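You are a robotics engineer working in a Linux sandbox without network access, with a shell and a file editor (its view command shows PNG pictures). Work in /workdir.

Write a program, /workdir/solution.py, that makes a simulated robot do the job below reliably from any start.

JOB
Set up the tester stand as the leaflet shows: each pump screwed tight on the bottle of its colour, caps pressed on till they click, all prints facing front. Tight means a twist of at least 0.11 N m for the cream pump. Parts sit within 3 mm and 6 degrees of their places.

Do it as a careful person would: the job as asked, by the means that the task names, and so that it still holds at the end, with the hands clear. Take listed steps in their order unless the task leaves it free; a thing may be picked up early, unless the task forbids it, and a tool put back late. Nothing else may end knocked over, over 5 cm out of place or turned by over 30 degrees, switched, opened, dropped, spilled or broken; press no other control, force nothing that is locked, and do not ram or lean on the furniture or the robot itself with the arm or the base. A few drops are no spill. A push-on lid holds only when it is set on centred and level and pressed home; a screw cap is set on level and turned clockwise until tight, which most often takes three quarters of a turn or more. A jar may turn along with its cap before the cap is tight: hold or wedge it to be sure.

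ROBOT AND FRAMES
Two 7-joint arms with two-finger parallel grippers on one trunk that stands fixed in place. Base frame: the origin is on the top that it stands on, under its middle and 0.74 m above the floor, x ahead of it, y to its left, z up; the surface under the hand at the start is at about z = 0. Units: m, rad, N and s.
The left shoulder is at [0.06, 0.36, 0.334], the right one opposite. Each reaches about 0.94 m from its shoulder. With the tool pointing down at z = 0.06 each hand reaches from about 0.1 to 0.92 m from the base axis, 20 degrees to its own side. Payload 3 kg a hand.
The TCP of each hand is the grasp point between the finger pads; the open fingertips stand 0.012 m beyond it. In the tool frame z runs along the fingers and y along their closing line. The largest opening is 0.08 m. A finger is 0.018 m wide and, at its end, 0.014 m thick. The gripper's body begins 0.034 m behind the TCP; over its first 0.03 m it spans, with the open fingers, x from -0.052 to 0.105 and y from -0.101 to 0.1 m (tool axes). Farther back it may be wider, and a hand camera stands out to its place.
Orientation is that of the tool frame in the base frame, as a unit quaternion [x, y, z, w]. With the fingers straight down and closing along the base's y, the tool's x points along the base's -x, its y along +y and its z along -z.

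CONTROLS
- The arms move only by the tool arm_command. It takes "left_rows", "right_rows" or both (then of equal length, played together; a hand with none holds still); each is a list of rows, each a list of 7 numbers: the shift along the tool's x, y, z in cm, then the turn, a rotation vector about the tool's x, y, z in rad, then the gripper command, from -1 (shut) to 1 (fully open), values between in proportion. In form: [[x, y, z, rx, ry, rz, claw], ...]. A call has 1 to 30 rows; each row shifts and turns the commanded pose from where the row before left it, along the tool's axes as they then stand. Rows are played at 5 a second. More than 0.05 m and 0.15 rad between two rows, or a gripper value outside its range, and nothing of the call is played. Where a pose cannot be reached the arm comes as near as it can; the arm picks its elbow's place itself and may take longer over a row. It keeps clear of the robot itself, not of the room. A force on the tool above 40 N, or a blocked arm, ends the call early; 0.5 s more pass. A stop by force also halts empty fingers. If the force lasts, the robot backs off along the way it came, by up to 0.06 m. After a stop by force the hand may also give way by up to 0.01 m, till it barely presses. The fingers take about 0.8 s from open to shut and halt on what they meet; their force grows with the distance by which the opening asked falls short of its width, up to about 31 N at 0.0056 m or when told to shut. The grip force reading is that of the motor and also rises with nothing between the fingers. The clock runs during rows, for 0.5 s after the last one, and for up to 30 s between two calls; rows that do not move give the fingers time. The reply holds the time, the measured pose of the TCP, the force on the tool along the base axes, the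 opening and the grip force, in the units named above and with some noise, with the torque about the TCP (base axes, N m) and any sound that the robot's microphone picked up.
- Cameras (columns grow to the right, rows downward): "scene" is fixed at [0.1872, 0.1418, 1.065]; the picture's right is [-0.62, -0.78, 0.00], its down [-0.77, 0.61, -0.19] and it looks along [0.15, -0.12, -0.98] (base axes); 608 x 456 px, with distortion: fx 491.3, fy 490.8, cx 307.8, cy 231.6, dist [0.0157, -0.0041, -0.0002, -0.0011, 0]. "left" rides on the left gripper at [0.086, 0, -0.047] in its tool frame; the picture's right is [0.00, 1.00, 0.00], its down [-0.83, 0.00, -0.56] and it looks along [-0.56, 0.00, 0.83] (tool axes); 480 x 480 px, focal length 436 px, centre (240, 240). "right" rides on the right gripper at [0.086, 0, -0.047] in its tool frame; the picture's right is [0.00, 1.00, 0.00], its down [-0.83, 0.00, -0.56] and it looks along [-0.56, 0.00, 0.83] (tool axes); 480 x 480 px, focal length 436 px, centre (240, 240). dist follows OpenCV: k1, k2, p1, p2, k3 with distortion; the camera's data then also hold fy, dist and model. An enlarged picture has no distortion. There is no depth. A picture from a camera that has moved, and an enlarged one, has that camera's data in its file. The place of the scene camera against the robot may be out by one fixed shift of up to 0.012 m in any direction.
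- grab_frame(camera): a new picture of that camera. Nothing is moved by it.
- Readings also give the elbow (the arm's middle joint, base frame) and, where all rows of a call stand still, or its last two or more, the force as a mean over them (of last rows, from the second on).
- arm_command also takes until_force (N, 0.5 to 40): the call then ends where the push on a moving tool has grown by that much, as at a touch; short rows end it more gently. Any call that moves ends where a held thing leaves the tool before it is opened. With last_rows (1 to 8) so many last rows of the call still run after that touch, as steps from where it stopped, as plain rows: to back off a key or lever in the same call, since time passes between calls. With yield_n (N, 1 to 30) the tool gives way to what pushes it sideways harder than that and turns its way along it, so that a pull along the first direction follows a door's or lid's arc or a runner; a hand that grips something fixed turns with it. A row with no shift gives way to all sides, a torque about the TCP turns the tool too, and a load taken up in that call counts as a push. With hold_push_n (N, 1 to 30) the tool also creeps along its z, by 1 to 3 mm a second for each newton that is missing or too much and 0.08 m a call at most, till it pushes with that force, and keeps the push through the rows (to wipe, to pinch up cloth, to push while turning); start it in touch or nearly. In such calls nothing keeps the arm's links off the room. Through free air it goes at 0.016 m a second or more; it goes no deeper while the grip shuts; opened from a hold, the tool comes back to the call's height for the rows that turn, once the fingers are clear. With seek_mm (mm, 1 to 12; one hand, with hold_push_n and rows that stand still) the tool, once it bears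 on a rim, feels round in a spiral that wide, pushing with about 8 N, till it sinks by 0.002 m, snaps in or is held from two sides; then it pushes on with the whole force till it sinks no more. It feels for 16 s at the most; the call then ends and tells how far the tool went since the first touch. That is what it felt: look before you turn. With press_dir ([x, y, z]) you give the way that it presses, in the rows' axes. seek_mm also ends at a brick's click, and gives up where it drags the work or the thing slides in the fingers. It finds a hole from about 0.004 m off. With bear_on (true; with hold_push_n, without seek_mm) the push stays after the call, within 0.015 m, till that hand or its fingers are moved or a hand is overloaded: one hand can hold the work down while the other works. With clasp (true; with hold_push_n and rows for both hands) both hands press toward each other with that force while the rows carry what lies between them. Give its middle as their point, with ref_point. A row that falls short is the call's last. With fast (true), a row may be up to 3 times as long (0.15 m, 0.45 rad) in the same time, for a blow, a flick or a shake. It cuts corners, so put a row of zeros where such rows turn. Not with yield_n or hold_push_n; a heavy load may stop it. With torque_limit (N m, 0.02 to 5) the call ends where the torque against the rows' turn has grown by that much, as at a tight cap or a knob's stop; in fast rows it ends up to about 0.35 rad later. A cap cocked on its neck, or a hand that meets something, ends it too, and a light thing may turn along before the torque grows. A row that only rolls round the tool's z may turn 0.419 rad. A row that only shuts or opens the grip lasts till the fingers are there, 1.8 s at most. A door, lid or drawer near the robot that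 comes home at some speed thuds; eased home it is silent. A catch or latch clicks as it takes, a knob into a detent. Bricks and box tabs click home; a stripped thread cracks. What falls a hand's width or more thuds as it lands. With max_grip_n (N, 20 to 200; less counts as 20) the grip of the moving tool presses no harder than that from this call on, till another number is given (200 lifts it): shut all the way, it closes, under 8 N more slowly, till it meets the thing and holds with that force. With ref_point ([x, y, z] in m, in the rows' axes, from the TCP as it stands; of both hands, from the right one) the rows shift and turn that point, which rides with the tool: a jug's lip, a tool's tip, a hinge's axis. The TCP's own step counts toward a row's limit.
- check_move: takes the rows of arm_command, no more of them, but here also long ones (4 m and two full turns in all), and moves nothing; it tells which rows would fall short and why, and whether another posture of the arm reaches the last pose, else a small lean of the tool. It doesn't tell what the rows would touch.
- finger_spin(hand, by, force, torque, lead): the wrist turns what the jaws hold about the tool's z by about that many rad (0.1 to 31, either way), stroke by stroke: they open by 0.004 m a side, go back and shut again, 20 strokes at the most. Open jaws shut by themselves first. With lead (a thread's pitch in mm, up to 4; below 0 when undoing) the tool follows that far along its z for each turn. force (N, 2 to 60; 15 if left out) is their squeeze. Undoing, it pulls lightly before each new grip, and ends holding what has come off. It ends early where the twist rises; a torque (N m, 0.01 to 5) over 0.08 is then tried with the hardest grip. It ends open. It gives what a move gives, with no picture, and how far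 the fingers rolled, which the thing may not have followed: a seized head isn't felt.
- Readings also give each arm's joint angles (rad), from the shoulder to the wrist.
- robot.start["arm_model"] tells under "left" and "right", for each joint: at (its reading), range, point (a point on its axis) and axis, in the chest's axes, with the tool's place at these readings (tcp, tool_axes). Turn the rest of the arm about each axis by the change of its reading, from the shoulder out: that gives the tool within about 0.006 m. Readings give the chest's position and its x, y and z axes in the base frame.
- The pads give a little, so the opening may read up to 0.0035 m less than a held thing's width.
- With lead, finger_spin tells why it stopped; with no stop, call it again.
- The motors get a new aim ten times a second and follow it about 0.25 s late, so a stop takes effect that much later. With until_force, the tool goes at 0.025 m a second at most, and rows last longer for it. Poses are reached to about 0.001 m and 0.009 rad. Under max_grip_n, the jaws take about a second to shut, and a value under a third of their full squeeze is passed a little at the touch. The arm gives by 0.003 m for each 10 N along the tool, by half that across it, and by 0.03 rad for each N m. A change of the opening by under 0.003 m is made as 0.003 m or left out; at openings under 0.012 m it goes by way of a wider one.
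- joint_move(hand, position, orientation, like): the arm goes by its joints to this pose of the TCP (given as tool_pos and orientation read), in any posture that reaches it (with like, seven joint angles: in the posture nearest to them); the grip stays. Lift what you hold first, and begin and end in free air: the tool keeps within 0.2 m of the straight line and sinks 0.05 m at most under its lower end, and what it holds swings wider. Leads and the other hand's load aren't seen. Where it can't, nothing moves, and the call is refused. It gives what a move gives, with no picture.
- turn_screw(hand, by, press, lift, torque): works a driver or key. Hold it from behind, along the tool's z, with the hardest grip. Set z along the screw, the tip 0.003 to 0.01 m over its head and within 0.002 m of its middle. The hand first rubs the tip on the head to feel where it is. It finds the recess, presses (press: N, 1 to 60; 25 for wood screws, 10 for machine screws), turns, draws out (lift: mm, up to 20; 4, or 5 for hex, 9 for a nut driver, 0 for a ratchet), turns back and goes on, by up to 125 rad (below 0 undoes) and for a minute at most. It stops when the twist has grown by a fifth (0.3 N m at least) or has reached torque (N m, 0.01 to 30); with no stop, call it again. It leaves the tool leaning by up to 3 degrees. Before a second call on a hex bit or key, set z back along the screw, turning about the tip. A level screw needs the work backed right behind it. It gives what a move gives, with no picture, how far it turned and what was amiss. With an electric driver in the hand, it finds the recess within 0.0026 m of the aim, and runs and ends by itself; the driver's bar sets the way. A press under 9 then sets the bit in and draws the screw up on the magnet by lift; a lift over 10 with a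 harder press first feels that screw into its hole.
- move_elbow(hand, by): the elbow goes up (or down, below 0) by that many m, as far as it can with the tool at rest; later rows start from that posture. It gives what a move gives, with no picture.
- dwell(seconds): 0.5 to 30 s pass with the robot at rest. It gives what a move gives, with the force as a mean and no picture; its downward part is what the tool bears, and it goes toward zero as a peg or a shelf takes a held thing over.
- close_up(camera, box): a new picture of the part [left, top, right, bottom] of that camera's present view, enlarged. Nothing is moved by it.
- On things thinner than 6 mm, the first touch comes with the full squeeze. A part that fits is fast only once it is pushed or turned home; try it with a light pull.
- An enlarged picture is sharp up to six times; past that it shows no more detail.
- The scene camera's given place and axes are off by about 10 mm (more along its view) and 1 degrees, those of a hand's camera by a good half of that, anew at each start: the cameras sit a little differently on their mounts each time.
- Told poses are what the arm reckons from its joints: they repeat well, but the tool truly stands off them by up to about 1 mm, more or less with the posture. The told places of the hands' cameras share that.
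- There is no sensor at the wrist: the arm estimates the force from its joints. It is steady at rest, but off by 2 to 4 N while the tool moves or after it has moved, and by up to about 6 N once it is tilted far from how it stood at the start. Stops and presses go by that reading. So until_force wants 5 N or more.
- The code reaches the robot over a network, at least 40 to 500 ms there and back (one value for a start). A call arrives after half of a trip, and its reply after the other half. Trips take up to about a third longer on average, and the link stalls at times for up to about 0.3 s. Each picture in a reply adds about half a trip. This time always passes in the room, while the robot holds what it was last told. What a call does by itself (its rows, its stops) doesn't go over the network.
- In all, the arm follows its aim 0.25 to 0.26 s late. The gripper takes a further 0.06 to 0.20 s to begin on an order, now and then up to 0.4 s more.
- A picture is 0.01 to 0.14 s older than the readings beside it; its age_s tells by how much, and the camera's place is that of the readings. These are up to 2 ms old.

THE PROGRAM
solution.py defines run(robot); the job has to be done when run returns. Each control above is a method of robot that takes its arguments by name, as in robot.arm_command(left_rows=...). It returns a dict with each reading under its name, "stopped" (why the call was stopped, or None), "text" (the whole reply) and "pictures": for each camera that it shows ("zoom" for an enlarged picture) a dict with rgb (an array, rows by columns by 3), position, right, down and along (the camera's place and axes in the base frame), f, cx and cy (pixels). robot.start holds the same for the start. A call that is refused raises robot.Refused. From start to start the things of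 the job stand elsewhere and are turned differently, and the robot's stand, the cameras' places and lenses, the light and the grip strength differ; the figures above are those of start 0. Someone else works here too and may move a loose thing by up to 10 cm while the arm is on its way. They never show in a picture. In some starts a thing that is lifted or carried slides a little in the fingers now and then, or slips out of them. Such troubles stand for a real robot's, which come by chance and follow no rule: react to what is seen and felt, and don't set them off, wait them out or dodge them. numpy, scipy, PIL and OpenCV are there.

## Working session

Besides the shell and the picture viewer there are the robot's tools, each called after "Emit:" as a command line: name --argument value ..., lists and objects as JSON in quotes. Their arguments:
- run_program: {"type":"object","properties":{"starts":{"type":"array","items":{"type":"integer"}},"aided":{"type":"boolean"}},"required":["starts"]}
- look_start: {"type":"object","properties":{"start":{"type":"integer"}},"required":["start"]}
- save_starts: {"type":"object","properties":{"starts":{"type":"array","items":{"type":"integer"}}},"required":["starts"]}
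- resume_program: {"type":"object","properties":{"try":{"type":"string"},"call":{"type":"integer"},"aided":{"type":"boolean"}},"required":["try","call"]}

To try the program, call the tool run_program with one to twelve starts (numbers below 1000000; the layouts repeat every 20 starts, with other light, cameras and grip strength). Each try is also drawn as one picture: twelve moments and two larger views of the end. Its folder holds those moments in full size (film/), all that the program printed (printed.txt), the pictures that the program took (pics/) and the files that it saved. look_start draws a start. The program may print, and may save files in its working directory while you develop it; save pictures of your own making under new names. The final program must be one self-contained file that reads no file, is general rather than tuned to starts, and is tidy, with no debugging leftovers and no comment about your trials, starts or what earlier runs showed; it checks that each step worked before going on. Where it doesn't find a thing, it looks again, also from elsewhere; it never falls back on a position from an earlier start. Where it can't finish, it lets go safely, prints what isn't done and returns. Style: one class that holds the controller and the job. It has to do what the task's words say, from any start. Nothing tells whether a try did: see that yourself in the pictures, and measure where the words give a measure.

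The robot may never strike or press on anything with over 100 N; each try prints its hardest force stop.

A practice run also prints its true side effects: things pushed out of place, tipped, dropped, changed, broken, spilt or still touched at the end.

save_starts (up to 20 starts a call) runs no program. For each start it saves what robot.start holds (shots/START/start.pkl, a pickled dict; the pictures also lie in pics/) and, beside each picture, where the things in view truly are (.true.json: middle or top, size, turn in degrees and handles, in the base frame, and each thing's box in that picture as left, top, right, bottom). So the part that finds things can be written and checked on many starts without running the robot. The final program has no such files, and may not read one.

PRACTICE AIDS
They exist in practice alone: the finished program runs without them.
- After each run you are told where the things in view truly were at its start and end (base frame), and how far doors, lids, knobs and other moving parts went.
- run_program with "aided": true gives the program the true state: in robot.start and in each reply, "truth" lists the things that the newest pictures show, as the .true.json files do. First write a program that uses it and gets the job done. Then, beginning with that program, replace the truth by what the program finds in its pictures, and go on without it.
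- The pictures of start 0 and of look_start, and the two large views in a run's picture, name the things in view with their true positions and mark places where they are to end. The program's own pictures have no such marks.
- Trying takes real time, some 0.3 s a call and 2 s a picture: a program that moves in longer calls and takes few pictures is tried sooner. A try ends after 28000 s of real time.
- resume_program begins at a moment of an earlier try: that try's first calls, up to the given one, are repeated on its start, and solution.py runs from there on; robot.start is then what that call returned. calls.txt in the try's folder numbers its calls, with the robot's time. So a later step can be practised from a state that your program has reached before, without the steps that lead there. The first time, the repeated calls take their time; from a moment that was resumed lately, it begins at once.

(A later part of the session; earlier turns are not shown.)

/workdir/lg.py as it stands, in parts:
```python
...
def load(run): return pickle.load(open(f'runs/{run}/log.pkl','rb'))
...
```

```bash
cd /workdir && sed -n 338,506p src/20_robot.py; grep -n "open(\|pickle\|truth\|imwrite\|\.save" solution.py
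```

```text
        return None

    def passable(self, arm, ends, margin):
        """A test for postures on a route: they keep a margin, which tapers to what the route's
        ends have, and hold a bottle about as upright as those do."""
        carried = self.carried_by(arm)
        margins = self.clearance(arm, ends, carried)

        def lean(postures):
            bottle = arm.load and arm.load.kind == "bottle"
            return (self.tool_at(arm, postures) @ inverse(arm.grasp))[:, 2, 2] if bottle else np.ones(len(postures))

        def test(postures):
            need = np.minimum(margin, (margins + 3 * margin * abs(postures[:, None] - ends) @ LEVERS).min(1))
            return (self.clearance(arm, postures, carried) > need - 0.003) & (lean(postures) > lean(ends).min() - 0.25)

        return test

    @staticmethod
    def advance(arm, start, goal, passable):
        """The posture up to which a move by the joints gets on its way to the goal."""
        line = np.linspace(start, goal, int(abs(goal - start) @ LEVERS / 0.03) + 3)
        for first in range(1, len(line), 12):
            blocked = np.flatnonzero(~passable(line[first:first + 12]))
            if len(blocked):
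                goal = line[max(0, first + blocked[0] - 3)]
                break
        legs = np.array([(start, goal), (goal, start)])
        return start if any(length(legs - leg).max(1).min() < 0.4 for leg in arm.refused) else goal

    def waypoints(self, arm, start, goal, scatter):
        """Postures to steer for between two others: likely ones, then scattered ones. These do
        not lean far back, as the robot would then pick another place for the elbow."""
        found = arm.visited[-12:]
        for end in (start, goal):
            pose = self.tool_at(arm, end)
            inward = unit((arm.base - pose[:3, 3]) * [1, 1, 0])
            for up, back in ((0.07, 0), (0.16, 0), (0.1, 0.12), (0.1, -0.12), (0.28, 0)):
                postures = self.postures_for(arm, shift(*up * UP + back * inward) @ pose)
                if len(postures):
                    found.append(postures[length(postures - end).argmin()])
        for blend in np.linspace(start, goal, 5):
            for shoulder, elbow in ((-0.3, 2.2), (-0.7, 2.4), (-1.2, 2.3), (0.0, 1.7)):
                found.append([blend[0] + blend[2], shoulder, 0, elbow, 0, np.pi - elbow - shoulder, blend[6]])
        found = np.array(sorted(found, key=lambda posture: length(posture - start) + length(posture - goal)))
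        strays = found[self.random.integers(len(found), size=scatter)] + self.random.normal(0, 0.6, (scatter, 7))
        strays[:, 1] = np.clip(strays[:, 1], -0.85, 1.1)
        return np.clip(np.vstack([goal, found, strays]), *arm.easy_limits.T)

    def way_out(self, arm, end, passable):
        """Branches of short moves that lead from a route's end toward more room."""
        branches = [[end]]
        for _ in range(6):
            tip = branches[-1][-1]
            near = np.clip(tip + self.random.normal(0, 0.04 / LEVERS, (40, 7)), *arm.easy_limits.T)
            gaps = self.clearance(arm, np.vstack([tip, near]), self.carried_by(arm))
            best = near[gaps[1:].argmax()]
            if gaps[0] < min(0.04, gaps.max()) and self.advance(arm, tip, best, passable) is best:
                branches.append(branches[-1] + [best])
            if gaps[0] > 0.04:
                break
        return branches

    def effort(self, arm, path):
        """The length of a path of postures; a load counts for more the higher it is carried."""
        postures = np.linspace(path[:-1], path[1:], 7, axis=1).reshape(-1, 7)
        places = self.tool_at(arm, postures)[:, :3, 3]
        risk = bool(arm.load) * (1 + np.maximum(places[1:, 2] - places[[0, -1], 2].max(), 0) / 0.05)
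        return length(np.diff(places, axis=0)) @ risk + 0.3 * (abs(np.diff(path, axis=0)) @ LEVERS + 0.1).sum()

    def shortened(self, arm, path, passable):
        """A path without the corners that it does not need; with a load, the others are drawn in."""
        path = list(path)
        for turn in range(25 if arm.load else 1):
            index = 1
            while index < len(path) - 1:
                before, corner, after = path[index - 1:index + 2]
                nearer = corner + self.random.random((8, 7)) ** 3 * ((before + after) / 2 - corner)
                nearer = np.clip(nearer + self.random.normal(0, 0.02 / LEVERS, (8, 7)), *arm.easy_limits.T)
                options = [[before, after]] + [[before, other, after] for other in (nearer if turn else ())]
                efforts = [self.effort(arm, option) for option in (*options, [before, corner, after])]
                for option in (options[k] for k in np.argsort(efforts)[:4] if efforts[k] < efforts[-1]):
                    if all(self.advance(arm, *leg, passable) is leg[1] for leg in zip(option, option[1:])):
                        path[index - 1:index + 2] = option
                        break
                index += path[index] is not after
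        return path

    def route(self, arm, goal):
        """Postures that lead to the goal clear of everything. Two trees of moves grow from its
        ends till they meet; with a load, the best of a few such meetings is taken."""
        start, paths = self.posture(arm), []
        for margin, scatter in ((0.025, 80), (0.014, 200), (0.008, 500)):
            passable = self.passable(arm, np.array([start, goal]), margin)
            if self.advance(arm, start, goal, passable) is goal:
                return [goal]
            trees = [self.way_out(arm, end, passable) for end in (start, goal)]
            for count, target in enumerate(self.waypoints(arm, start, goal, scatter)):
                branches = {}
                for side in (count % 2, 1 - count % 2):
                    nearest = min(trees[side], key=lambda branch: abs(branch[-1] - target) @ LEVERS)
                    aim, target = target, self.advance(arm, nearest[-1], target, passable)
                    branches[side] = nearest + [target]
                    if length(target - nearest[-1]) > 0.1:
                        trees[side].append(branches[side])
                if target is aim:
                    paths.append(self.shortened(arm, branches[0][:-1] + branches[1][::-1], passable))
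                    if not arm.load or len(paths) % 3 == 0:
                        break
            best = min(paths, key=partial(self.effort, arm), default=None)
            if best and (not arm.load or margin < 0.02 or self.effort(arm, best) < 1 + self.effort(arm, [start, goal])):
                return best[1:]
        arm.shunned.append(goal)
        raise NoWay(f"the {arm.hand} arm finds no clear way")

    def swing(self, arm, goal, depth=0):
        """One leg of a route, in pieces that stay near a straight line and are short close to things;
        tells whether the robot took it as asked. With a load, a piece that it refuses may pass in halves."""
        start = self.posture(arm)
        poses = self.tool_at(arm, np.linspace(start, goal, 9))
        places = poses[:, :3, 3]
        straight = (length(places - np.linspace(places[0], places[-1], 9)).max() < 0.15
                    and places[:, 2].min() > min(places[[0, -1], 2]) - 0.035)
        room = self.room_gaps(apply(poses[2:-2], HAND[:, :3]), HAND[:, 3], floor=0, within=0.1).min()
        if depth > 2 or (straight and (room > 0.09 or abs(goal - start).max() < 0.8)):
            try:
                reply = self.call("joint_move", hand=arm.hand, position=places[-1].tolist(),
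                                  orientation=Rotation.from_matrix(poses[-1, :3, :3]).as_quat().tolist(),
                                  like=goal.tolist())
                if reply["stopped"]:
                    arm.refused.append(np.array([start, goal]))
                    raise Setback(f"the {arm.hand} arm was stopped on its way: {reply['stopped']}")
                asked, reached = self.arm_balls(arm, np.array([goal, self.posture(arm)]), HAND)[0]
                return length(asked - reached).max() < 0.05
            except self.robot.Refused:
                if depth > 2 or not arm.load:
                    return False
        return self.swing(arm, (start + goal) / 2, depth + 1) and self.swing(arm, goal, depth + 1)

    def travel(self, arm, goal):
        """Brings an arm to a posture, by another route where a leg is refused."""
        for _ in range(4):
            for posture in self.route(arm, goal) if abs(goal - self.posture(arm)).max() > 0.02 else ():
                arm.above = None
                arm.visited.append(self.posture(arm))
                if not self.swing(arm, posture):
                    arm.refused.append(np.array([self.posture(arm), posture]))
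                    break
            else:
                arm.above = self.tool(arm)
                return
        arm.shunned.append(goal)
        raise NoWay(f"the {arm.hand} arm's moves are refused")

    def parking(self, arm):
        """A posture out of the other arm's way: swung out to its own side, or else folded."""
        if arm.park is None:
            bends = [(swing, -0.55, 2.4) for swing in (-1.6, -2.0, -1.2)]
            bends += [(swing, -1.15, 2.35) for swing in (0, 0.3, -1.6, -0.8)]
            postures = np.array([(swing, shoulder, 0, elbow, 0, np.pi - elbow - shoulder, 0)
                                 for swing, shoulder, elbow in bends])
            gaps = self.clearance(arm, postures, self.hand_balls(OPEN), partner=postures[0])
            arm.park = postures[np.minimum(gaps, 0.045).argmax()]
        return arm.park

    def take_turn(self, arm, posture):
        """Gets the other arm out of the way and brings this one to a posture."""
        other, self.active = self.other(arm), arm
        if not other.load and abs(self.parking(other) - self.posture(other)).max() > 0.15:
```

Emit:
run_program --starts '[3011,3012,3013,3014,3015,3016,3017,3018,3019,3020,3021,3022]' --aided false

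```text
start 3011: the program ran to its end; ended at 1658 s after 698 calls; force stops 0; side effects: none; picture: runs/057_start3011/film.png
truly, at the start (base frame, m): hand cream bottle middle [0.251, 0.534, 0.048], turned -96.0 degrees; hand cream bottle middle [0.315, 0.425, 0.048], turned -37.0 degrees; poster card middle [0.425, 0.55, 0.098], turned -73.0 degrees; price block middle [0.427, 0.379, 0.013], turned -179.0 degrees; cream pump middle [0.51, -0.103, 0.064], turned -84.0 degrees; dust cap middle [0.271, -0.047, 0.015], turned -128.0 degrees; cream pump middle [0.498, 0.006, 0.064], turned -84.0 degrees; dust cap middle [0.416, -0.144, 0.015], turned -8.0 degrees; cream pump middle [0.504, -0.048, 0.064], turned -84.0 degrees; dust cap middle [0.347, -0.162, 0.015], turned -64.0 degrees; leaflet middle [0.684, 0.2, 0.273], turned -90.0 degrees; pump rack middle [0.504, -0.048, 0.037], turned -84.0 degrees; card rest middle [0.425, 0.55, 0.016], turned -73.0 degrees
truly, at the end (base frame, m): hand cream bottle middle [0.36, 0.285, 0.06], turned -90.0 degrees; hand cream bottle middle [0.36, 0.199, 0.06], turned -90.0 degrees; hand cream bottle middle [0.36, 0.115, 0.06], turned -90.0 degrees; poster card middle [0.42, 0.2, 0.102], turned -90.0 degrees; price block middle [0.305, 0.2, 0.025], turned -90.0 degrees; cream pump middle [0.36, 0.285, 0.084], turned 130.0 degrees; dust cap middle [0.36, 0.199, 0.126], turned 146.0 degrees; cream pump middle [0.36, 0.199, 0.084], turned 134.0 degrees; dust cap middle [0.36, 0.115, 0.126], turned 20.0 degrees; cream pump middle [0.36, 0.115, 0.084], turned 124.0 degrees; dust cap middle [0.36, 0.285, 0.126], turned 106.0 degrees
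Setback: the green bottle slipped out of the fingers.
The tester stand is set up.

start 3012: the program ran to its end; ended at 1093 s after 563 calls; force stops 0; side effects: none; picture: runs/057_start3012/film.png
truly, at the start (base frame, m): hand cream bottle middle [0.212, 0.134, 0.048], turned -42.0 degrees; hand cream bottle middle [0.418, 0.338, 0.048], turned -104.0 degrees; hand cream bottle middle [0.282, 0.06, 0.048], turned -146.0 degrees; poster card middle [0.508, 0.208, 0.098], turned -78.0 degrees; price block middle [0.208, -0.055, 0.013], turned 89.0 degrees; cream pump middle [0.464, -0.403, 0.064], turned -97.0 degrees; dust cap middle [0.261, -0.313, 0.015], turned -89.0 degrees; cream pump middle [0.477, -0.294, 0.064], turned -97.0 degrees; dust cap middle [0.212, -0.318, 0.015], turned -100.0 degrees; cream pump middle [0.47, -0.349, 0.064], turned -97.0 degrees; dust cap middle [0.359, -0.426, 0.015], turned -113.0 degrees; leaflet middle [0.684, -0.1, 0.273], turned -90.0 degrees; pump rack middle [0.47, -0.349, 0.037], turned -97.0 degrees; card rest middle [0.508, 0.208, 0.016], turned -78.0 degrees
truly, at the end (base frame, m): hand cream bottle middle [0.36, -0.015, 0.06], turned -90.0 degrees; hand cream bottle middle [0.36, -0.1, 0.06], turned -89.0 degrees; hand cream bottle middle [0.36, -0.185, 0.06], turned -89.0 degrees; poster card middle [0.42, -0.1, 0.102], turned -90.0 degrees; price block middle [0.306, -0.1, 0.025], turned -90.0 degrees; cream pump middle [0.36, -0.015, 0.084], turned 128.0 degrees; dust cap middle [0.36, -0.015, 0.126], turned -133.0 degrees; cream pump middle [0.36, -0.1, 0.084], turned 124.0 degrees; dust cap middle [0.36, -0.1, 0.126], turned -38.0 degrees; cream pump middle [0.36, -0.185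, 0.084], turned 111.0 degrees; dust cap middle [0.36, -0.185, 0.126], turned -103.0 degrees
The tester stand is set up.

start 3013: the program ran to its end; ended at 1190 s after 567 calls; force stops 0; side effects: none; picture: runs/057_start3013/film.png
truly, at the start (base frame, m): hand cream bottle middle [0.165, -0.14, 0.048], turned 11.0 degrees; hand cream bottle middle [0.076, 0.063, 0.048], turned 164.0 degrees; hand cream bottle middle [0.219, -0.085, 0.048], turned 146.0 degrees; poster card middle [0.211, 0.081, 0.098], turned -46.0 degrees; price block middle [0.34, -0.31, 0.013], turned 110.0 degrees; cream pump middle [0.658, -0.375, 0.064], turned -69.0 degrees; dust cap middle [0.456, -0.459, 0.015], turned -24.0 degrees; cream pump middle [0.619, -0.272, 0.064], turned -69.0 degrees; dust cap middle [0.497, -0.406, 0.015], turned -67.0 degrees; cream pump middle [0.638, -0.324, 0.064], turned -69.0 degrees; dust cap middle [0.567, -0.438, 0.015], turned -30.0 degrees; leaflet middle [0.638, 0.047, 0.273], turned -46.0 degrees; pump rack middle [0.638, -0.324, 0.037], turned -69.0 degrees; card rest middle [0.211, 0.081, 0.016], turned -46.0 degrees
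truly, at the end (base frame, m): hand cream bottle middle [0.336, -0.109, 0.06], turned -44.0 degrees; hand cream bottle middle [0.396, -0.17, 0.06], turned -44.0 degrees; hand cream bottle middle [0.456, -0.229, 0.06], turned -45.0 degrees; poster card middle [0.439, -0.128, 0.102], turned -45.0 degrees; price block middle [0.358, -0.208, 0.025], turned -45.0 degrees; cream pump middle [0.336, -0.109, 0.084], turned 150.0 degrees; dust cap middle [0.396, -0.17, 0.126], turned 71.0 degrees; cream pump middle [0.396, -0.17, 0.084], turned 143.0 degrees; dust cap middle [0.336, -0.109, 0.126], turned -24.0 degrees; cream pump middle [0.456, -0.229, 0.084], turned -161.0 degrees; dust cap middle [0.456, -0.229, 0.126], turned -66.0 degrees
The tester stand is set up.

start 3014: the program ran to its end; ended at 1258 s after 565 calls; force stops 0; side effects: none; picture: runs/057_start3014/film.png
truly, at the start (base frame, m): hand cream bottle middle [0.362, 0.34, 0.048], turned -80.0 degrees; hand cream bottle middle [0.411, 0.523, 0.048], turned -138.0 degrees; hand cream bottle middle [0.193, 0.108, 0.048], turned -46.0 degrees; poster card middle [0.552, 0.27, 0.098], turned -84.0 degrees; cream pump middle [0.491, -0.315, 0.064], turned -121.0 degrees; dust cap middle [0.384, -0.302, 0.015], turned 72.0 degrees; cream pump middle [0.548, -0.221, 0.064], turned -121.0 degrees; dust cap middle [0.341, -0.191, 0.015], turned -79.0 degrees; cream pump middle [0.52, -0.268, 0.064], turned -121.0 degrees; dust cap middle [0.318, -0.339, 0.015], turned -81.0 degrees; leaflet middle [0.684, 0.0, 0.273], turned -90.0 degrees; pump rack middle [0.52, -0.268, 0.037], turned -121.0 degrees; card rest middle [0.554, 0.27, 0.016], turned -84.0 degrees
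truly, at the end (base frame, m): hand cream bottle middle [0.36, 0.084, 0.06], turned -90.0 degrees; hand cream bottle middle [0.361, 0.0, 0.06], turned -90.0 degrees; hand cream bottle middle [0.36, -0.085, 0.06], turned -90.0 degrees; poster card middle [0.42, -0.001, 0.102], turned -90.0 degrees; price block middle [0.306, 0.001, 0.025], turned -90.0 degrees; cream pump middle [0.36, 0.084, 0.084], turned 115.0 degrees; dust cap middle [0.36, 0.084, 0.126], turned 22.0 degrees; cream pump middle [0.361, 0.0, 0.084], turned -161.0 degrees; dust cap middle [0.361, 0.0, 0.126], turned -61.0 degrees; cream pump middle [0.36, -0.085, 0.084], turned 70.0 degrees; dust cap middle [0.36, -0.085, 0.126], turned -21.0 degrees
The tester stand is set up.

start 3015: the program ran to its end; ended at 1304 s after 629 calls; force stops 0; side effects: none; picture: runs/057_start3015/film.png
truly, at the start (base frame, m): hand cream bottle middle [0.288, 0.102, 0.048], turned -28.0 degrees; hand cream bottle middle [0.33, 0.042, 0.048], turned 5.0 degrees; poster card middle [0.491, 0.105, 0.098], turned -53.0 degrees; price block middle [0.256, -0.054, 0.013], turned -91.0 degrees; cream pump middle [0.368, -0.543, 0.064], turned -118.0 degrees; dust cap middle [0.277, -0.415, 0.015], turned -77.0 degrees; cream pump middle [0.42, -0.446, 0.064], turned -118.0 degrees; dust cap middle [0.284, -0.47, 0.015], turned -71.0 degrees; cream pump middle [0.394, -0.495, 0.064], turned -118.0 degrees; dust cap middle [0.27, -0.565, 0.015], turned -101.0 degrees; leaflet middle [0.68, -0.197, 0.273], turned -89.0 degrees; pump rack middle [0.394, -0.495, 0.037], turned -118.0 degrees; card rest middle [0.491, 0.105, 0.016], turned -53.0 degrees
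truly, at the end (base frame, m): hand cream bottle middle [0.36, -0.115, 0.06], turned -89.0 degrees; hand cream bottle middle [0.36, -0.2, 0.06], turned -90.0 degrees; hand cream bottle middle [0.36, -0.285, 0.06], turned -89.0 degrees; poster card middle [0.42, -0.2, 0.102], turned -90.0 degrees; price block middle [0.306, -0.2, 0.025], turned -90.0 degrees; cream pump middle [0.36, -0.115, 0.084], turned 143.0 degrees; dust cap middle [0.36, -0.115, 0.126], turned -42.0 degrees; cream pump middle [0.36, -0.2, 0.085], turned 117.0 degrees; dust cap middle [0.36, -0.285, 0.126], turned -19.0 degrees; cream pump middle [0.36, -0.285, 0.084], turned 116.0 degrees; dust cap middle [0.36, -0.2, 0.126], turned -31.0 degrees
Setback: the cap 1 is no longer where it was seen.
The tester stand is set up.

start 3016: the program ran to its end; ended at 1299 s after 596 calls; force stops 0; side effects: none; picture: runs/057_start3016/film.png
truly, at the start (base frame, m): hand cream bottle middle [0.335, 0.219, 0.048], turned -81.0 degrees; hand cream bottle middle [0.289, 0.092, 0.048], turned -20.0 degrees; poster card middle [0.498, 0.175, 0.098], turned -60.0 degrees; price block middle [0.102, 0.116, 0.013], turned -67.0 degrees; cream pump middle [0.481, -0.379, 0.064], turned -121.0 degrees; dust cap middle [0.2, -0.317, 0.015], turned -67.0 degrees; cream pump middle [0.538, -0.285, 0.064], turned -121.0 degrees; dust cap middle [0.392, -0.427, 0.015], turned -89.0 degrees; cream pump middle [0.509, -0.332, 0.064], turned -121.0 degrees; dust cap middle [0.365, -0.493, 0.015], turned 84.0 degrees; leaflet middle [0.683, -0.062, 0.273], turned -90.0 degrees; pump rack middle [0.509, -0.332, 0.037], turned -121.0 degrees; card rest middle [0.498, 0.175, 0.016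], turned -60.0 degrees
truly, at the end (base frame, m): hand cream bottle middle [0.36, -0.015, 0.06], turned -89.0 degrees; hand cream bottle middle [0.36, -0.1, 0.06], turned -90.0 degrees; hand cream bottle middle [0.36, -0.185, 0.06], turned -89.0 degrees; poster card middle [0.42, -0.1, 0.102], turned -90.0 degrees; price block middle [0.306, -0.1, 0.025], turned -90.0 degrees; cream pump middle [0.36, -0.015, 0.084], turned 79.0 degrees; dust cap middle [0.36, -0.015, 0.126], turned -123.0 degrees; cream pump middle [0.36, -0.1, 0.084], turned -168.0 degrees; dust cap middle [0.36, -0.185, 0.126], turned -54.0 degrees; cream pump middle [0.36, -0.185, 0.084], turned -138.0 degrees; dust cap middle [0.36, -0.1, 0.126], turned 98.0 degrees
The tester stand is set up.

start 3017: the program ran to its end; ended at 1362 s after 565 calls; force stops 0; side effects: none; picture: runs/057_start3017/film.png
truly, at the start (base frame, m): hand cream bottle middle [0.414, 0.201, 0.048], turned -28.0 degrees; hand cream bottle middle [0.407, 0.34, 0.048], turned -79.0 degrees; hand cream bottle middle [0.347, 0.095, 0.048], turned 21.0 degrees; poster card middle [0.521, 0.092, 0.098], turned -96.0 degrees; price block middle [0.162, 0.134, 0.013], turned -170.0 degrees; cream pump middle [0.387, -0.402, 0.064], turned -123.0 degrees; dust cap middle [0.198, -0.227, 0.015], turned -124.0 degrees; cream pump middle [0.447, -0.309, 0.064], turned -123.0 degrees; dust cap middle [0.28, -0.371, 0.015], turned -115.0 degrees; cream pump middle [0.417, -0.356, 0.064], turned -123.0 degrees; dust cap middle [0.305, -0.511, 0.015], turned -121.0 degrees; leaflet middle [0.687, -0.059, 0.273], turned -90.0 degrees; pump rack middle [0.417, -0.356, 0.037], turned -123.0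 degrees; card rest middle [0.521, 0.092, 0.016], turned -96.0 degrees
truly, at the end (base frame, m): hand cream bottle middle [0.36, -0.016, 0.06], turned -90.0 degrees; hand cream bottle middle [0.36, -0.1, 0.06], turned -89.0 degrees; hand cream bottle middle [0.361, -0.185, 0.06], turned -90.0 degrees; poster card middle [0.42, -0.1, 0.102], turned -90.0 degrees; price block middle [0.306, -0.1, 0.025], turned -90.0 degrees; cream pump middle [0.36, -0.016, 0.084], turned -173.0 degrees; dust cap middle [0.361, -0.185, 0.126], turned -103.0 degrees; cream pump middle [0.36, -0.1, 0.084], turned 71.0 degrees; dust cap middle [0.36, -0.016, 0.126], turned -168.0 degrees; cream pump middle [0.361, -0.185, 0.084], turned 84.0 degrees; dust cap middle [0.36, -0.1, 0.126], turned 9.0 degrees
The tester stand is set up.

start 3018: the program ran to its end; ended at 1799 s after 729 calls; force stops 0; side effects: none; picture: runs/057_start3018/film.png
truly, at the start (base frame, m): hand cream bottle middle [0.196, 0.038, 0.048], turned -87.0 degrees; hand cream bottle middle [0.33, 0.129, 0.048], turned 173.0 degrees; hand cream bottle middle [0.272, 0.014, 0.048], turned -39.0 degrees; poster card middle [0.456, 0.061, 0.098], turned -57.0 degrees; price block middle [0.245, -0.137, 0.013], turned 105.0 degrees; cream pump middle [0.53, -0.515, 0.064], turned -69.0 degrees; dust cap middle [0.336, -0.419, 0.015], turned -101.0 degrees; cream pump middle [0.491, -0.413, 0.064], turned -69.0 degrees; dust cap middle [0.338, -0.552, 0.015], turned -76.0 degrees; cream pump middle [0.51, -0.464, 0.064], turned -69.0 degrees; dust cap middle [0.238, -0.578, 0.015], turned -82.0 degrees; leaflet middle [0.684, -0.2, 0.273], turned -90.0 degrees; pump rack middle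 [0.51, -0.464, 0.037], turned -69.0 degrees; card rest middle [0.456, 0.061, 0.016], turned -57.0 degrees
truly, at the end (base frame, m): hand cream bottle middle [0.36, -0.115, 0.06], turned -89.0 degrees; hand cream bottle middle [0.36, -0.2, 0.06], turned -89.0 degrees; hand cream bottle middle [0.36, -0.285, 0.06], turned -89.0 degrees; poster card middle [0.42, -0.2, 0.102], turned -90.0 degrees; price block middle [0.306, -0.2, 0.025], turned -90.0 degrees; cream pump middle [0.36, -0.115, 0.084], turned -111.0 degrees; dust cap middle [0.36, -0.2, 0.126], turned 156.0 degrees; cream pump middle [0.36, -0.2, 0.084], turned 156.0 degrees; dust cap middle [0.36, -0.115, 0.126], turned 29.0 degrees; cream pump middle [0.36, -0.285, 0.084], turned -70.0 degrees; dust cap middle [0.36, -0.285, 0.126], turned -11.0 degrees
Setback: the green bottle slipped out of the fingers.
Setback: the cap 2 slipped out of the fingers.
Setback: the cap 2 does not sit in its place.
The tester stand is set up.

start 3019: the program ran to its end; ended at 1428 s after 622 calls; force stops 0; side effects: none; picture: runs/057_start3019/film.png
truly, at the start (base frame, m): hand cream bottle middle [0.209, 0.321, 0.048], turned -67.0 degrees; hand cream bottle middle [0.377, 0.407, 0.048], turned -162.0 degrees; hand cream bottle middle [0.246, 0.051, 0.048], turned 101.0 degrees; poster card middle [0.479, 0.248, 0.098], turned -71.0 degrees; price block middle [0.149, 0.119, 0.013], turned 107.0 degrees; cream pump middle [0.437, -0.375, 0.064], turned -85.0 degrees; dust cap middle [0.191, -0.237, 0.015], turned -109.0 degrees; cream pump middle [0.427, -0.266, 0.064], turned -85.0 degrees; dust cap middle [0.283, -0.221, 0.015], turned 110.0 degrees; cream pump middle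 [0.432, -0.321, 0.064], turned -85.0 degrees; dust cap middle [0.32, -0.303, 0.015], turned 110.0 degrees; pump rack middle [0.432, -0.321, 0.037], turned -85.0 degrees; leaflet middle [0.678, -0.007, 0.273], turned -90.0 degrees; card rest middle [0.479, 0.248, 0.016], turned -71.0 degrees
truly, at the end (base frame, m): hand cream bottle middle [0.361, 0.084, 0.06], turned -90.0 degrees; hand cream bottle middle [0.36, 0.0, 0.06], turned -89.0 degrees; hand cream bottle middle [0.36, -0.085, 0.06], turned -89.0 degrees; poster card middle [0.42, 0.0, 0.102], turned -90.0 degrees; price block middle [0.306, 0.0, 0.025], turned -90.0 degrees; cream pump middle [0.361, 0.084, 0.084], turned 157.0 degrees; dust cap middle [0.361, 0.084, 0.126], turned -62.0 degrees; cream pump middle [0.36, 0.0, 0.084], turned 73.0 degrees; dust cap middle [0.36, 0.0, 0.126], turned 16.0 degrees; cream pump middle [0.36, -0.085, 0.084], turned 112.0 degrees; dust cap middle [0.36, -0.085, 0.126], turned 96.0 degrees
Setback: the block is no longer where it was seen.
The tester stand is set up.

start 3020: the program ran to its end; ended at 1347 s after 597 calls; force stops 0; side effects: none; picture: runs/057_start3020/film.png
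truly, at the start (base frame, m): hand cream bottle middle [0.435, 0.359, 0.048], turned -31.0 degrees; hand cream bottle middle [0.445, 0.474, 0.048], turned -103.0 degrees; hand cream bottle middle [0.31, 0.375, 0.048], turned -45.0 degrees; poster card middle [0.547, 0.353, 0.098], turned -96.0 degrees; price block middle [0.153, 0.182, 0.013], turned -5.0 degrees; cream pump middle [0.462, -0.121, 0.064], turned -111.0 degrees; dust cap middle [0.177, -0.104, 0.015], turned -109.0 degrees; cream pump middle [0.5, -0.018, 0.064], turned -111.0 degrees; dust cap middle [0.269, -0.129, 0.015], turned -70.0 degrees; cream pump middle [0.481, -0.07, 0.064], turned -111.0 degrees; dust cap middle [0.251, -0.294, 0.015], turned -144.0 degrees; pump rack middle [0.481, -0.07, 0.037], turned -111.0 degrees; leaflet middle [0.684, 0.1, 0.273], turned -90.0 degrees; card rest middle [0.547, 0.353, 0.016], turned -96.0 degrees
truly, at the end (base frame, m): hand cream bottle middle [0.36, 0.185, 0.06], turned -90.0 degrees; hand cream bottle middle [0.36, 0.1, 0.06], turned -89.0 degrees; hand cream bottle middle [0.36, 0.015, 0.06], turned -90.0 degrees; poster card middle [0.42, 0.1, 0.102], turned -90.0 degrees; price block middle [0.306, 0.1, 0.025], turned -90.0 degrees; cream pump middle [0.36, 0.185, 0.084], turned 96.0 degrees; dust cap middle [0.36, 0.015, 0.126], turned -84.0 degrees; cream pump middle [0.36, 0.1, 0.084], turned 80.0 degrees; dust cap middle [0.36, 0.185, 0.126], turned -72.0 degrees; cream pump middle [0.36, 0.015, 0.084], turned 170.0 degrees; dust cap middle [0.36, 0.1, 0.126], turned -146.0 degrees
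Setback: the card slipped out of the fingers.
The tester stand is set up.

start 3021: the program ran to its end; ended at 1489 s after 615 calls; force stops 0; side effects: none; picture: runs/057_start3021/film.png
truly, at the start (base frame, m): hand cream bottle middle [0.248, 0.05, 0.048], turned -46.0 degrees; hand cream bottle middle [0.22, 0.168, 0.048], turned -124.0 degrees; hand cream bottle middle [0.32, 0.057, 0.048], turned -74.0 degrees; poster card middle [0.478, 0.057, 0.098], turned -122.0 degrees; price block middle [0.3, -0.382, 0.013], turned 6.0 degrees; cream pump middle [0.552, -0.479, 0.064], turned -71.0 degrees; dust cap middle [0.366, -0.499, 0.015], turned -60.0 degrees; cream pump middle [0.516, -0.375, 0.064], turned -71.0 degrees; dust cap middle [0.339, -0.556, 0.015], turned -98.0 degrees; cream pump middle [0.534, -0.427, 0.064], turned -71.0 degrees; dust cap middle [0.267, -0.619, 0.015], turned 138.0 degrees; leaflet middle [0.684, -0.2, 0.273], turned -90.0 degrees; pump rack middle [0.534, -0.427, 0.037], turned -71.0 degrees; card rest middle [0.478, 0.057, 0.016], turned -122.0 degrees
truly, at the end (base frame, m): hand cream bottle middle [0.36, -0.115, 0.06], turned -89.0 degrees; hand cream bottle middle [0.36, -0.2, 0.06], turned -90.0 degrees; hand cream bottle middle [0.36, -0.284, 0.06], turned -90.0 degrees; poster card middle [0.42, -0.2, 0.102], turned -90.0 degrees; price block middle [0.306, -0.2, 0.025], turned -90.0 degrees; cream pump middle [0.36, -0.115, 0.084], turned -115.0 degrees; dust cap middle [0.36, -0.2, 0.126], turned -3.0 degrees; cream pump middle [0.36, -0.2, 0.084], turned -81.0 degrees; dust cap middle [0.36, -0.115, 0.126], turned -22.0 degrees; cream pump middle [0.36, -0.284, 0.084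], turned -88.0 degrees; dust cap middle [0.36, -0.284, 0.126], turned -172.0 degrees
Setback: the cap 2 is no longer where it was seen.
The tester stand is set up.

start 3022: the program ran to its end; ended at 1219 s after 551 calls; force stops 0; side effects: none; picture: runs/057_start3022/film.png
truly, at the start (base frame, m): hand cream bottle middle [0.246, 0.535, 0.048], turned -61.0 degrees; hand cream bottle middle [0.394, 0.555, 0.048], turned -104.0 degrees; hand cream bottle middle [0.382, 0.423, 0.048], turned -73.0 degrees; poster card middle [0.49, 0.538, 0.098], turned -97.0 degrees; price block middle [0.229, 0.102, 0.013], turned 117.0 degrees; cream pump middle [0.386, -0.195, 0.064], turned -116.0 degrees; dust cap middle [0.415, 0.024, 0.015], turned -126.0 degrees; cream pump middle [0.435, -0.097, 0.064], turned -116.0 degrees; dust cap middle [0.158, -0.039, 0.015], turned -60.0 degrees; cream pump middle [0.411, -0.146, 0.064], turned -116.0 degrees; dust cap middle [0.231, -0.04, 0.015], turned 3.0 degrees; leaflet middle [0.684, 0.2, 0.273], turned -90.0 degrees; card rest middle [0.49, 0.538, 0.016], turned -97.0 degrees; pump rack middle [0.411, -0.146, 0.037], turned -116.0 degrees
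truly, at the end (base frame, m): hand cream bottle middle [0.36, 0.285, 0.06], turned -89.0 degrees; hand cream bottle middle [0.36, 0.2, 0.06], turned -89.0 degrees; hand cream bottle middle [0.36, 0.115, 0.06], turned -89.0 degrees; poster card middle [0.42, 0.2, 0.102], turned -90.0 degrees; price block middle [0.306, 0.2, 0.025], turned -90.0 degrees; cream pump middle [0.36, 0.285, 0.084], turned 108.0 degrees; dust cap middle [0.36, 0.285, 0.126], turned -114.0 degrees; cream pump middle [0.36, 0.2, 0.084], turned 98.0 degrees; dust cap middle [0.36, 0.115, 0.126], turned -97.0 degrees; cream pump middle [0.36, 0.115, 0.084], turned 95.0 degrees; dust cap middle [0.36, 0.2, 0.126], turned 88.0 degrees
Setback: the pink bottle slipped out of the fingers.
The tester stand is set up.
```

```bash
cd /workdir && cp solution.py solution_057.py && cp -r src src_057 && ls runs/057_start3015 runs/057_start3015/film && ls runs/057_start3015/pics | tail -4 && grep -n "finger_spin\|torque_limit" runs/057_start3015/calls.txt | cut -c1-260 | head -40; cat ends.py
```

```text
runs/057_start3015:
calls.txt
film
film.png
pics
printed.txt
solution.py

runs/057_start3015/film:
00_0s.png
01_29s.png
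02_71s.png
03_156s.png
04_223s.png
05_326s.png
06_453s.png
07_621s.png
08_811s.png
09_1002s.png
10_1174s.png
11_1304s.png
674_left.json
674_left.png
681_left.json
681_left.png
204:204 394.0 s finger_spin
207:207 405.6 s finger_spin
210:210 416.5 s finger_spin
213:213 427.6 s finger_spin
218:218 441.1 s finger_spin
222:222 453.2 s finger_spin
226:226 472.8 s finger_spin
270:270 555.3 s finger_spin
275:275 568.4 s finger_spin
281:281 582.3 s finger_spin
287:287 596.8 s finger_spin
291:291 608.8 s finger_spin
295:295 620.7 s finger_spin
301:301 642.4 s finger_spin
345:345 727.3 s finger_spin
349:349 739.8 s finger_spin
353:353 752.0 s finger_spin
358:358 765.7 s finger_spin
364:364 780.3 s finger_spin
368:368 792.3 s finger_spin
371:371 810.5 s finger_spin
import pickle,sys,cv2,numpy as np,glob
ims=[]
for f in sorted(glob.glob(f'runs/{sys.argv[1]}_*/log.pkl')):
    e=pickle.load(open(f,'rb'))['log'][-1]; im=cv2.imdecode(np.frombuffer(e['pic']['rgb'],np.uint8),1)[:,:,::-1]
    if e['pic']['down'][2]>0: im=im[::-1,::-1]
    im=cv2.resize(np.ascontiguousarray(im),(330,330),interpolation=cv2.INTER_AREA); cv2.putText(im,f.split('/')[1],(4,16),0,.5,(0,0,255),1); ims.append(im)
    print(f.split('/')[1],sorted((t['name'][-3:],t['centre'][2],t['tilt']) for t in e['truth'] if t['name'][-3:] in('cap','ump','ard','ock')).__repr__().replace("'",'').replace(', ',' '))
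while len(ims)%4: ims.append(ims[0]*0)
cv2.imwrite('pics/a.png',np.vstack([np.hstack(ims[i:i+4]) for i in range(0,len(ims),4)]))
```

```bash
cd /workdir && grep -n "    def " src/50_steps.py && grep -n "def screw" -A 75 src/50_steps.py | head -170
```

```text
5:    def first_rest(thing):
10:    def in_place(thing, pose, tilt=1.8):
17:    def check_seat(self, thing, views, seat):
34:    def straighten(self, card):
49:    def install(self, thing, base, entry=np.eye(4)):
63:    def plan_press(self, cap):
76:    def press_home(self, cap):
95:    def plan_strokes(self, pump):
107:            def lack(postures):
119:    def tighten(self, pump):
142:    def prepare(self, stand):
149:    def free_block(self, stand):
164:    def review(self):
172:    def steps(self):
177:        def step(aim, name, stage, action, *details):
197:    def back_out(self):
205:    def put_back(self, keep=None):
211:    def attempt(self, step):
224:    def withdraw(self):
236:    def work(self):
```

```bash
cd /workdir && cat src/50_steps.py
```

```text
    # The steps of the leaflet

    @staticmethod
    def first_rest(thing):
        """Where a part comes to rest in its seat, before it is screwed or pressed home."""
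        return thing.seat @ shift(z=HANDLING[thing.kind].rests_at)

    @staticmethod
    def in_place(thing, pose, tilt=1.8):
        if thing.seat is None or pose is None:
            return False
        off = inverse(thing.seat) @ pose
        return (length(off[:2, 3]) < 0.004 and -0.003 < off[2, 3] < HANDLING[thing.kind].rests_at + 0.003
                and tilt_of(off) < tilt * DEGREE and (thing.shape.round or abs(yaw_of(off)) < 5 * DEGREE))

    def check_seat(self, thing, views, seat):
        """Sees that a part that was let go stands upright where it should."""
        thing.pose = seat
        if thing.kind == "card":
            seen = self.refit(self.stand, views) @ inverse(self.stand.pose)
            pose = self.refined(thing, views, seen @ seat)
        else:
            seen, pose = np.eye(4), self.refit(thing, views, (0.002, 0.002, 1e-6, 1e-6, 1e-6, 0.03))
        thing.pose = inverse(seen) @ pose
        coloured = thing.kind == "pump" or self.credit(thing, views, pose) > 0.2  # a pump has its bottle's colour
        if self.snugness(thing, views, pose, EDGE_ERROR) < 0.62 or not coloured:
            self.lose(thing)
        if not self.in_place(thing, thing.pose):
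            thing.stage = 0
            raise Setback(f"the {thing.name} does not sit in its place")
        thing.pose = seat

    def straighten(self, card):
        """Rights a card that leans in its slot, by shutting the fingers on its top."""
        with self.imagining({card.name: card.seat}):
            plan = self.plan(card, None)
        if not plan:
            raise NoWay("no hand can right the card")
        arm, grasp, way = plan
        self.take_turn(arm, way.posture)
        self.set_fingers(arm, way.opening)
        seen = self.refit(self.stand, [self.snapshot(arm.hand)]) @ inverse(self.stand.pose)
        way.opening = self.grip_width(card, grasp) + 2 * HANDLING["card"].spare
        self.approach(arm, way.over(0.035) @ seen @ card.seat @ grasp, card)
        self.grip(arm, card, seen @ card.seat, grasp)
        self.check_seat(card, self.let_go(arm, way), card.seat)

    def install(self, thing, base, entry=np.eye(4)):
        """Brings a part to its seat on a base, which it enters in the pose entry."""
        arm = next((arm for arm in self.arms.values() if arm.load is thing), None)
        if not arm:
            self.inspect(thing)
            if self.in_place(thing, thing.pose):
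                return
            if thing.kind == "card" and self.in_place(thing, thing.pose, tilt=5):
                self.straighten(thing)
                return
            arm = self.fetch(thing, partial(self.way_in, thing, thing.seat @ entry, base))
        views = self.let_go(arm, self.set_in(arm, thing.seat @ entry, base))
        self.check_seat(thing, views, self.first_rest(thing))

    def plan_press(self, cap):
        """The arm, the tool's pose and the way that put the shut fingers' lowest edge on a cap."""
        for lean in (0, 15, 30, 45):
            plans = []
            for arm, pitch in product(self.arms.values(), {lean, -lean}):
                touch = shift(z=cap.shape.boxes[0, 1, 2]) @ touching(0, pitch * DEGREE)
                way = self.access(arm, cap, cap.pose, touch, -self.grip_width(cap, touch) / 2)
                if way:
                    plans.append((way.cost + 1.5 * (arm is not self.active), arm, cap.pose @ way.turn @ touch, way))
            if plans:
                return min(plans, key=lambda plan: plan[0])[1:]
        raise NoWay("no hand can press the cap")

    def press_home(self, cap):
        """Presses a cap down with shut fingers, a little at a time, till it clicks."""
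        if not self.clicked:
            arm, touch, way = self.plan_press(cap)
            self.take_turn(arm, way.posture)
            self.set_fingers(arm, 0.0)
            self.approach(arm, shift(z=0.015) @ touch, cap)
            self.settle(arm, shift(z=0.015) @ touch)
            self.glide(arm, shift(z=0.002) @ touch, 0.005, touch=8)
            for _ in range(22):
                if self.clicked or self.readings[f"{arm.hand}_contact_force"][2] > 35:
                    break
                self.play(arm, [np.append(-0.001 * touch[2, :3], np.zeros(3))])
            self.glide(arm, shift(z=way.top) @ touch)
        if not self.clicked:
            self.lose(cap)
            raise Setback("a cap did not click")
        cap.pose = cap.seat

    def plan_strokes(self, pump):
        """The arm, its posture over a pump, and the arc through which the hand can turn there."""
        grip, step = pump.seat @ shift(z=HANDLING["pump"].grips[0][1] * MM), 10 * DEGREE
        bottle, hand = self.things[f"{pump.colour} bottle"], self.hand_balls(ROUND_COLLAR)
        poses = np.array([shift(*grip[:3, 3]) @ pointing(-index * step) for index in range(36)])
        heights = np.array([shift(z=z) for z in (0, 0.03, 0.06)])
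        gaps = np.array([min(self.hand_gaps(heights @ pose, hand, [pump, bottle])) for pose in poses])
        plans = []
        for arm, first in product(self.arms.values(), range(0, 36, 2)):
            free = np.cumprod(np.roll(gaps, -first) > 0.004).sum()
            arc, sense = min(STROKE, (free - 2) * step), -np.sign(arm.base[1])

            def lack(postures):
                end = postures[:, 6] + sense * arc
                return 20 * np.maximum(np.maximum(arm.limits[6, 0] - end, end - arm.limits[6, 1]) + 0.45, 0)

            line = [shift(z=z) @ poses[first] for z in (0.08, 0.04, 0)]
            found = arc > 0.3 and self.best_posture(arm, line, hand, [], self.parking(self.other(arm)), lack)
            if found:
                plans.append((found[0] + 8 / arc + 0.6 * (arm is not self.active), arm, found[1], line[-1], arc))
        if not plans:
            raise NoWay(f"no hand can turn the {pump.name}")
        return min(plans, key=lambda plan: plan[0])[1:]

    def tighten(self, pump):
        """Screws a pump down stroke by stroke, till the twist rises."""
        arm, posture, lowest, arc = self.plan_strokes(pump)
        self.take_turn(arm, posture)
        self.set_fingers(arm, ROUND_COLLAR)
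        lowest[:2, 3] = self.refit(pump, [self.snapshot(arm.hand)])[:2, 3]
        above, lead = pump.pose[2, 3] - pump.seat[2, 3], PITCH_OF_THREAD * MM / (2 * np.pi)
        self.approach(arm, shift(z=above) @ lowest, pump)
        for _ in range(int(24 / arc)):
            self.settle(arm, shift(z=max(above, arc * lead)) @ lowest)
            reply = self.call("finger_spin", hand=arm.hand, by=arc, force=20, torque=TWIST, lead=PITCH_OF_THREAD)
            above = max(above - reply["fingers rolled"] * lead, 0)
            pump.pose = pump.seat @ shift(z=above)
            tight = "torque" in (reply["stopped"] or "")
            self.set_fingers(arm, ROUND_COLLAR)
            if tight:
                break
            back = turn_of(inverse(self.tool(arm)) @ lowest)[2]
            self.play(arm, [np.array([0, 0, 0, 0, 0, back / 7])] * 7)
        self.check_seat(pump, self.let_go(arm, Record(opening=ROUND_COLLAR, top=0.08, over=STRAIGHT)), pump.seat)
        if not tight:
            raise Setback(f"the {pump.name} does not come tight")

    def prepare(self, stand):
        """Finds the stand, calibrates the hands' cameras on it and surveys the table."""
        self.find_stand()
        arms = sorted(self.arms.values(), key=lambda arm: -length(arm.base - stand.pose[:3, 3]))
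        self.survey([view for arm in arms for view in self.calibrate(arm)])
        self.floor = 0.0

    def free_block(self, stand):
        """Moves the price block now if the filled stand would leave no way to fetch it."""
        block = self.things["block"]
        onward = partial(self.way_in, block, block.seat @ BLOCK_LEAN, stand)
        later = {name: thing.seat for name, thing in self.things.items() if thing.kind in ("bottle", "pump", "cap")}
        for _ in range(8):
            self.inspect(block)
            with self.imagining(later):
                if self.certainty(block) > 0.2 and upright(block.pose) and self.plan(block, onward):
                    return
            try:
                self.relocate(block, onward, later)
            except (NoWay, DeadEnd):
                return

    def review(self):
        """Looks at the finished stand from the front; names the parts that do not look right."""
        views = self.look_at(self.stand.pose[:3, 3] + 0.08 * UP, 0.4, leans=(55, 45), thing=self.stand,
                             headings=yaw_of(self.stand.pose) + np.array((90, 70, 110, 50, 130)) * DEGREE)
        seen = [(thing, self.refit(thing, views)) for thing in self.things.values() if views and thing.kind in MARKS]
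        return [f"the {thing.name} as the leaflet shows it" for thing, pose in seen
                if self.snugness(thing, views, pose, MM) < 0.4 or self.mark_shows(thing, *views, pose) < -0.35]

    def steps(self):
        """The leaflet's steps: what each achieves, for which thing, the stage that the thing
        has then reached, and how."""
        things = self.things

        def step(aim, name, stage, action, *details):
            return Record(aim=aim, thing=things[name], stage=stage, tries=0,
                          action=partial(action, things[name], *details))

        steps = [step("a survey of the table", "stand", 1, self.prepare),
                 step("a clear way to the price block", "stand", 2, self.free_block)]
        steps += [step(f"the {colour} bottle in its socket", f"{colour} bottle", 1, self.install, self.stand)
                  for colour in COLOURS]
        for colour in COLOURS:
            pump = f"{colour} pump"
            steps += [step(f"the {pump} on its bottle", pump, 1, self.install, things[f"{colour} bottle"]),
                      step(f"the {pump} screwed tight", pump, 2, self.tighten)]
        for number, colour in enumerate(COLOURS, 1):
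            steps += [step(f"a cap on the {colour} pump", f"cap {number}", 1, self.install, things[f"{colour} pump"]),
                      step(f"the {colour} pump's cap pressed home", f"cap {number}", 2, self.press_home)]
        return steps + [step("the price block in its slot", "block", 1, self.install, self.stand, BLOCK_LEAN),
                        step("the card in its slot", "card", 1, self.install, self.stand)]

    # Keeping going

    def back_out(self):
        """Takes each hand back up the way it came; an empty one opens a little first."""
        for arm in self.arms.values():
            if arm.above is not None and length((arm.above - self.tool(arm))[:3, 3]) > 0.01:
                if not arm.load:
                    self.set_fingers(arm, max(arm.opening, self.width(arm) + 0.008))
                self.glide(arm, arm.above)

    def put_back(self, keep=None):
        """Returns what the hands hold to where it was taken, but for the thing to keep."""
        for arm in self.arms.values():
            if arm.load and arm.load is not keep:
                self.set_down(arm, arm.origin)

    def attempt(self, step):
        """Tries a step once. A part that keeps failing to go in is taken afresh now and then."""
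        step.tries += 1
        try:
            self.put_back(step.thing if step.tries % 3 else None)
            step.action()
            step.thing.stage = step.stage
        except self.troubles as setback:
            print(f"Setback: {setback}.")
            step.tries += 3 * isinstance(setback, DeadEnd)
            with suppress(*self.troubles):
                self.back_out()

    def withdraw(self):
        """Frees the hands and takes them away from the work."""
        with suppress(*self.troubles):
            self.put_back()
        for arm in self.arms.values():
            with suppress(*self.troubles):
                if arm.load:
                    self.glide(arm, shift(z=-self.tool(arm)[2, 3]) @ self.tool(arm), 0.005, touch=6)
                    self.let_go(arm, Record(opening=self.width(arm) + 0.016, top=HIGH, over=STRAIGHT))
                if self.stand.stage:
                    self.travel(arm, self.parking(arm))

    def work(self):
        """Does the job, and tells what is left undone."""
        steps = self.steps()
        while (undone := [step for step in steps if step.thing.stage < step.stage]) and undone[0].tries < TRIES:
            self.attempt(undone[0])
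        faults = [step.aim for step in undone]
        with suppress(*self.troubles):
            faults = faults or self.review()
        self.withdraw()
        return faults
```

```bash
cd /workdir && cat > ends2.py <<'E'
import sys,cv2,numpy as np,glob,json
ims=[]
for d in sorted(glob.glob(f'runs/{sys.argv[1]}_*')):
    f=sorted(glob.glob(d+'/pics/*.png'),key=lambda s:int(s.split('/')[-1].split('_')[0]))[-1]
    im=cv2.imread(f); j=json.load(open(f[:-4]+'.json'))
    dn=j.get('down') or j.get('picture_down') 
    if dn is None: print(j.keys()); dn=[0,0,-1]
    if dn[2]>0: im=im[::-1,::-1]
    im=cv2.resize(np.ascontiguousarray(im),(400,400),interpolation=cv2.INTER_AREA); cv2.putText(im,d.split('/')[1],(4,16),0,.5,(0,0,255),1); ims.append(im)
while len(ims)%4: ims.append(ims[0]*0)
cv2.imwrite('pics/a.png',np.vstack([np.hstack(ims[i:i+4]) for i in range(0,len(ims),4)]))
E
python ends2.py 057
```

```text
(no output)
```

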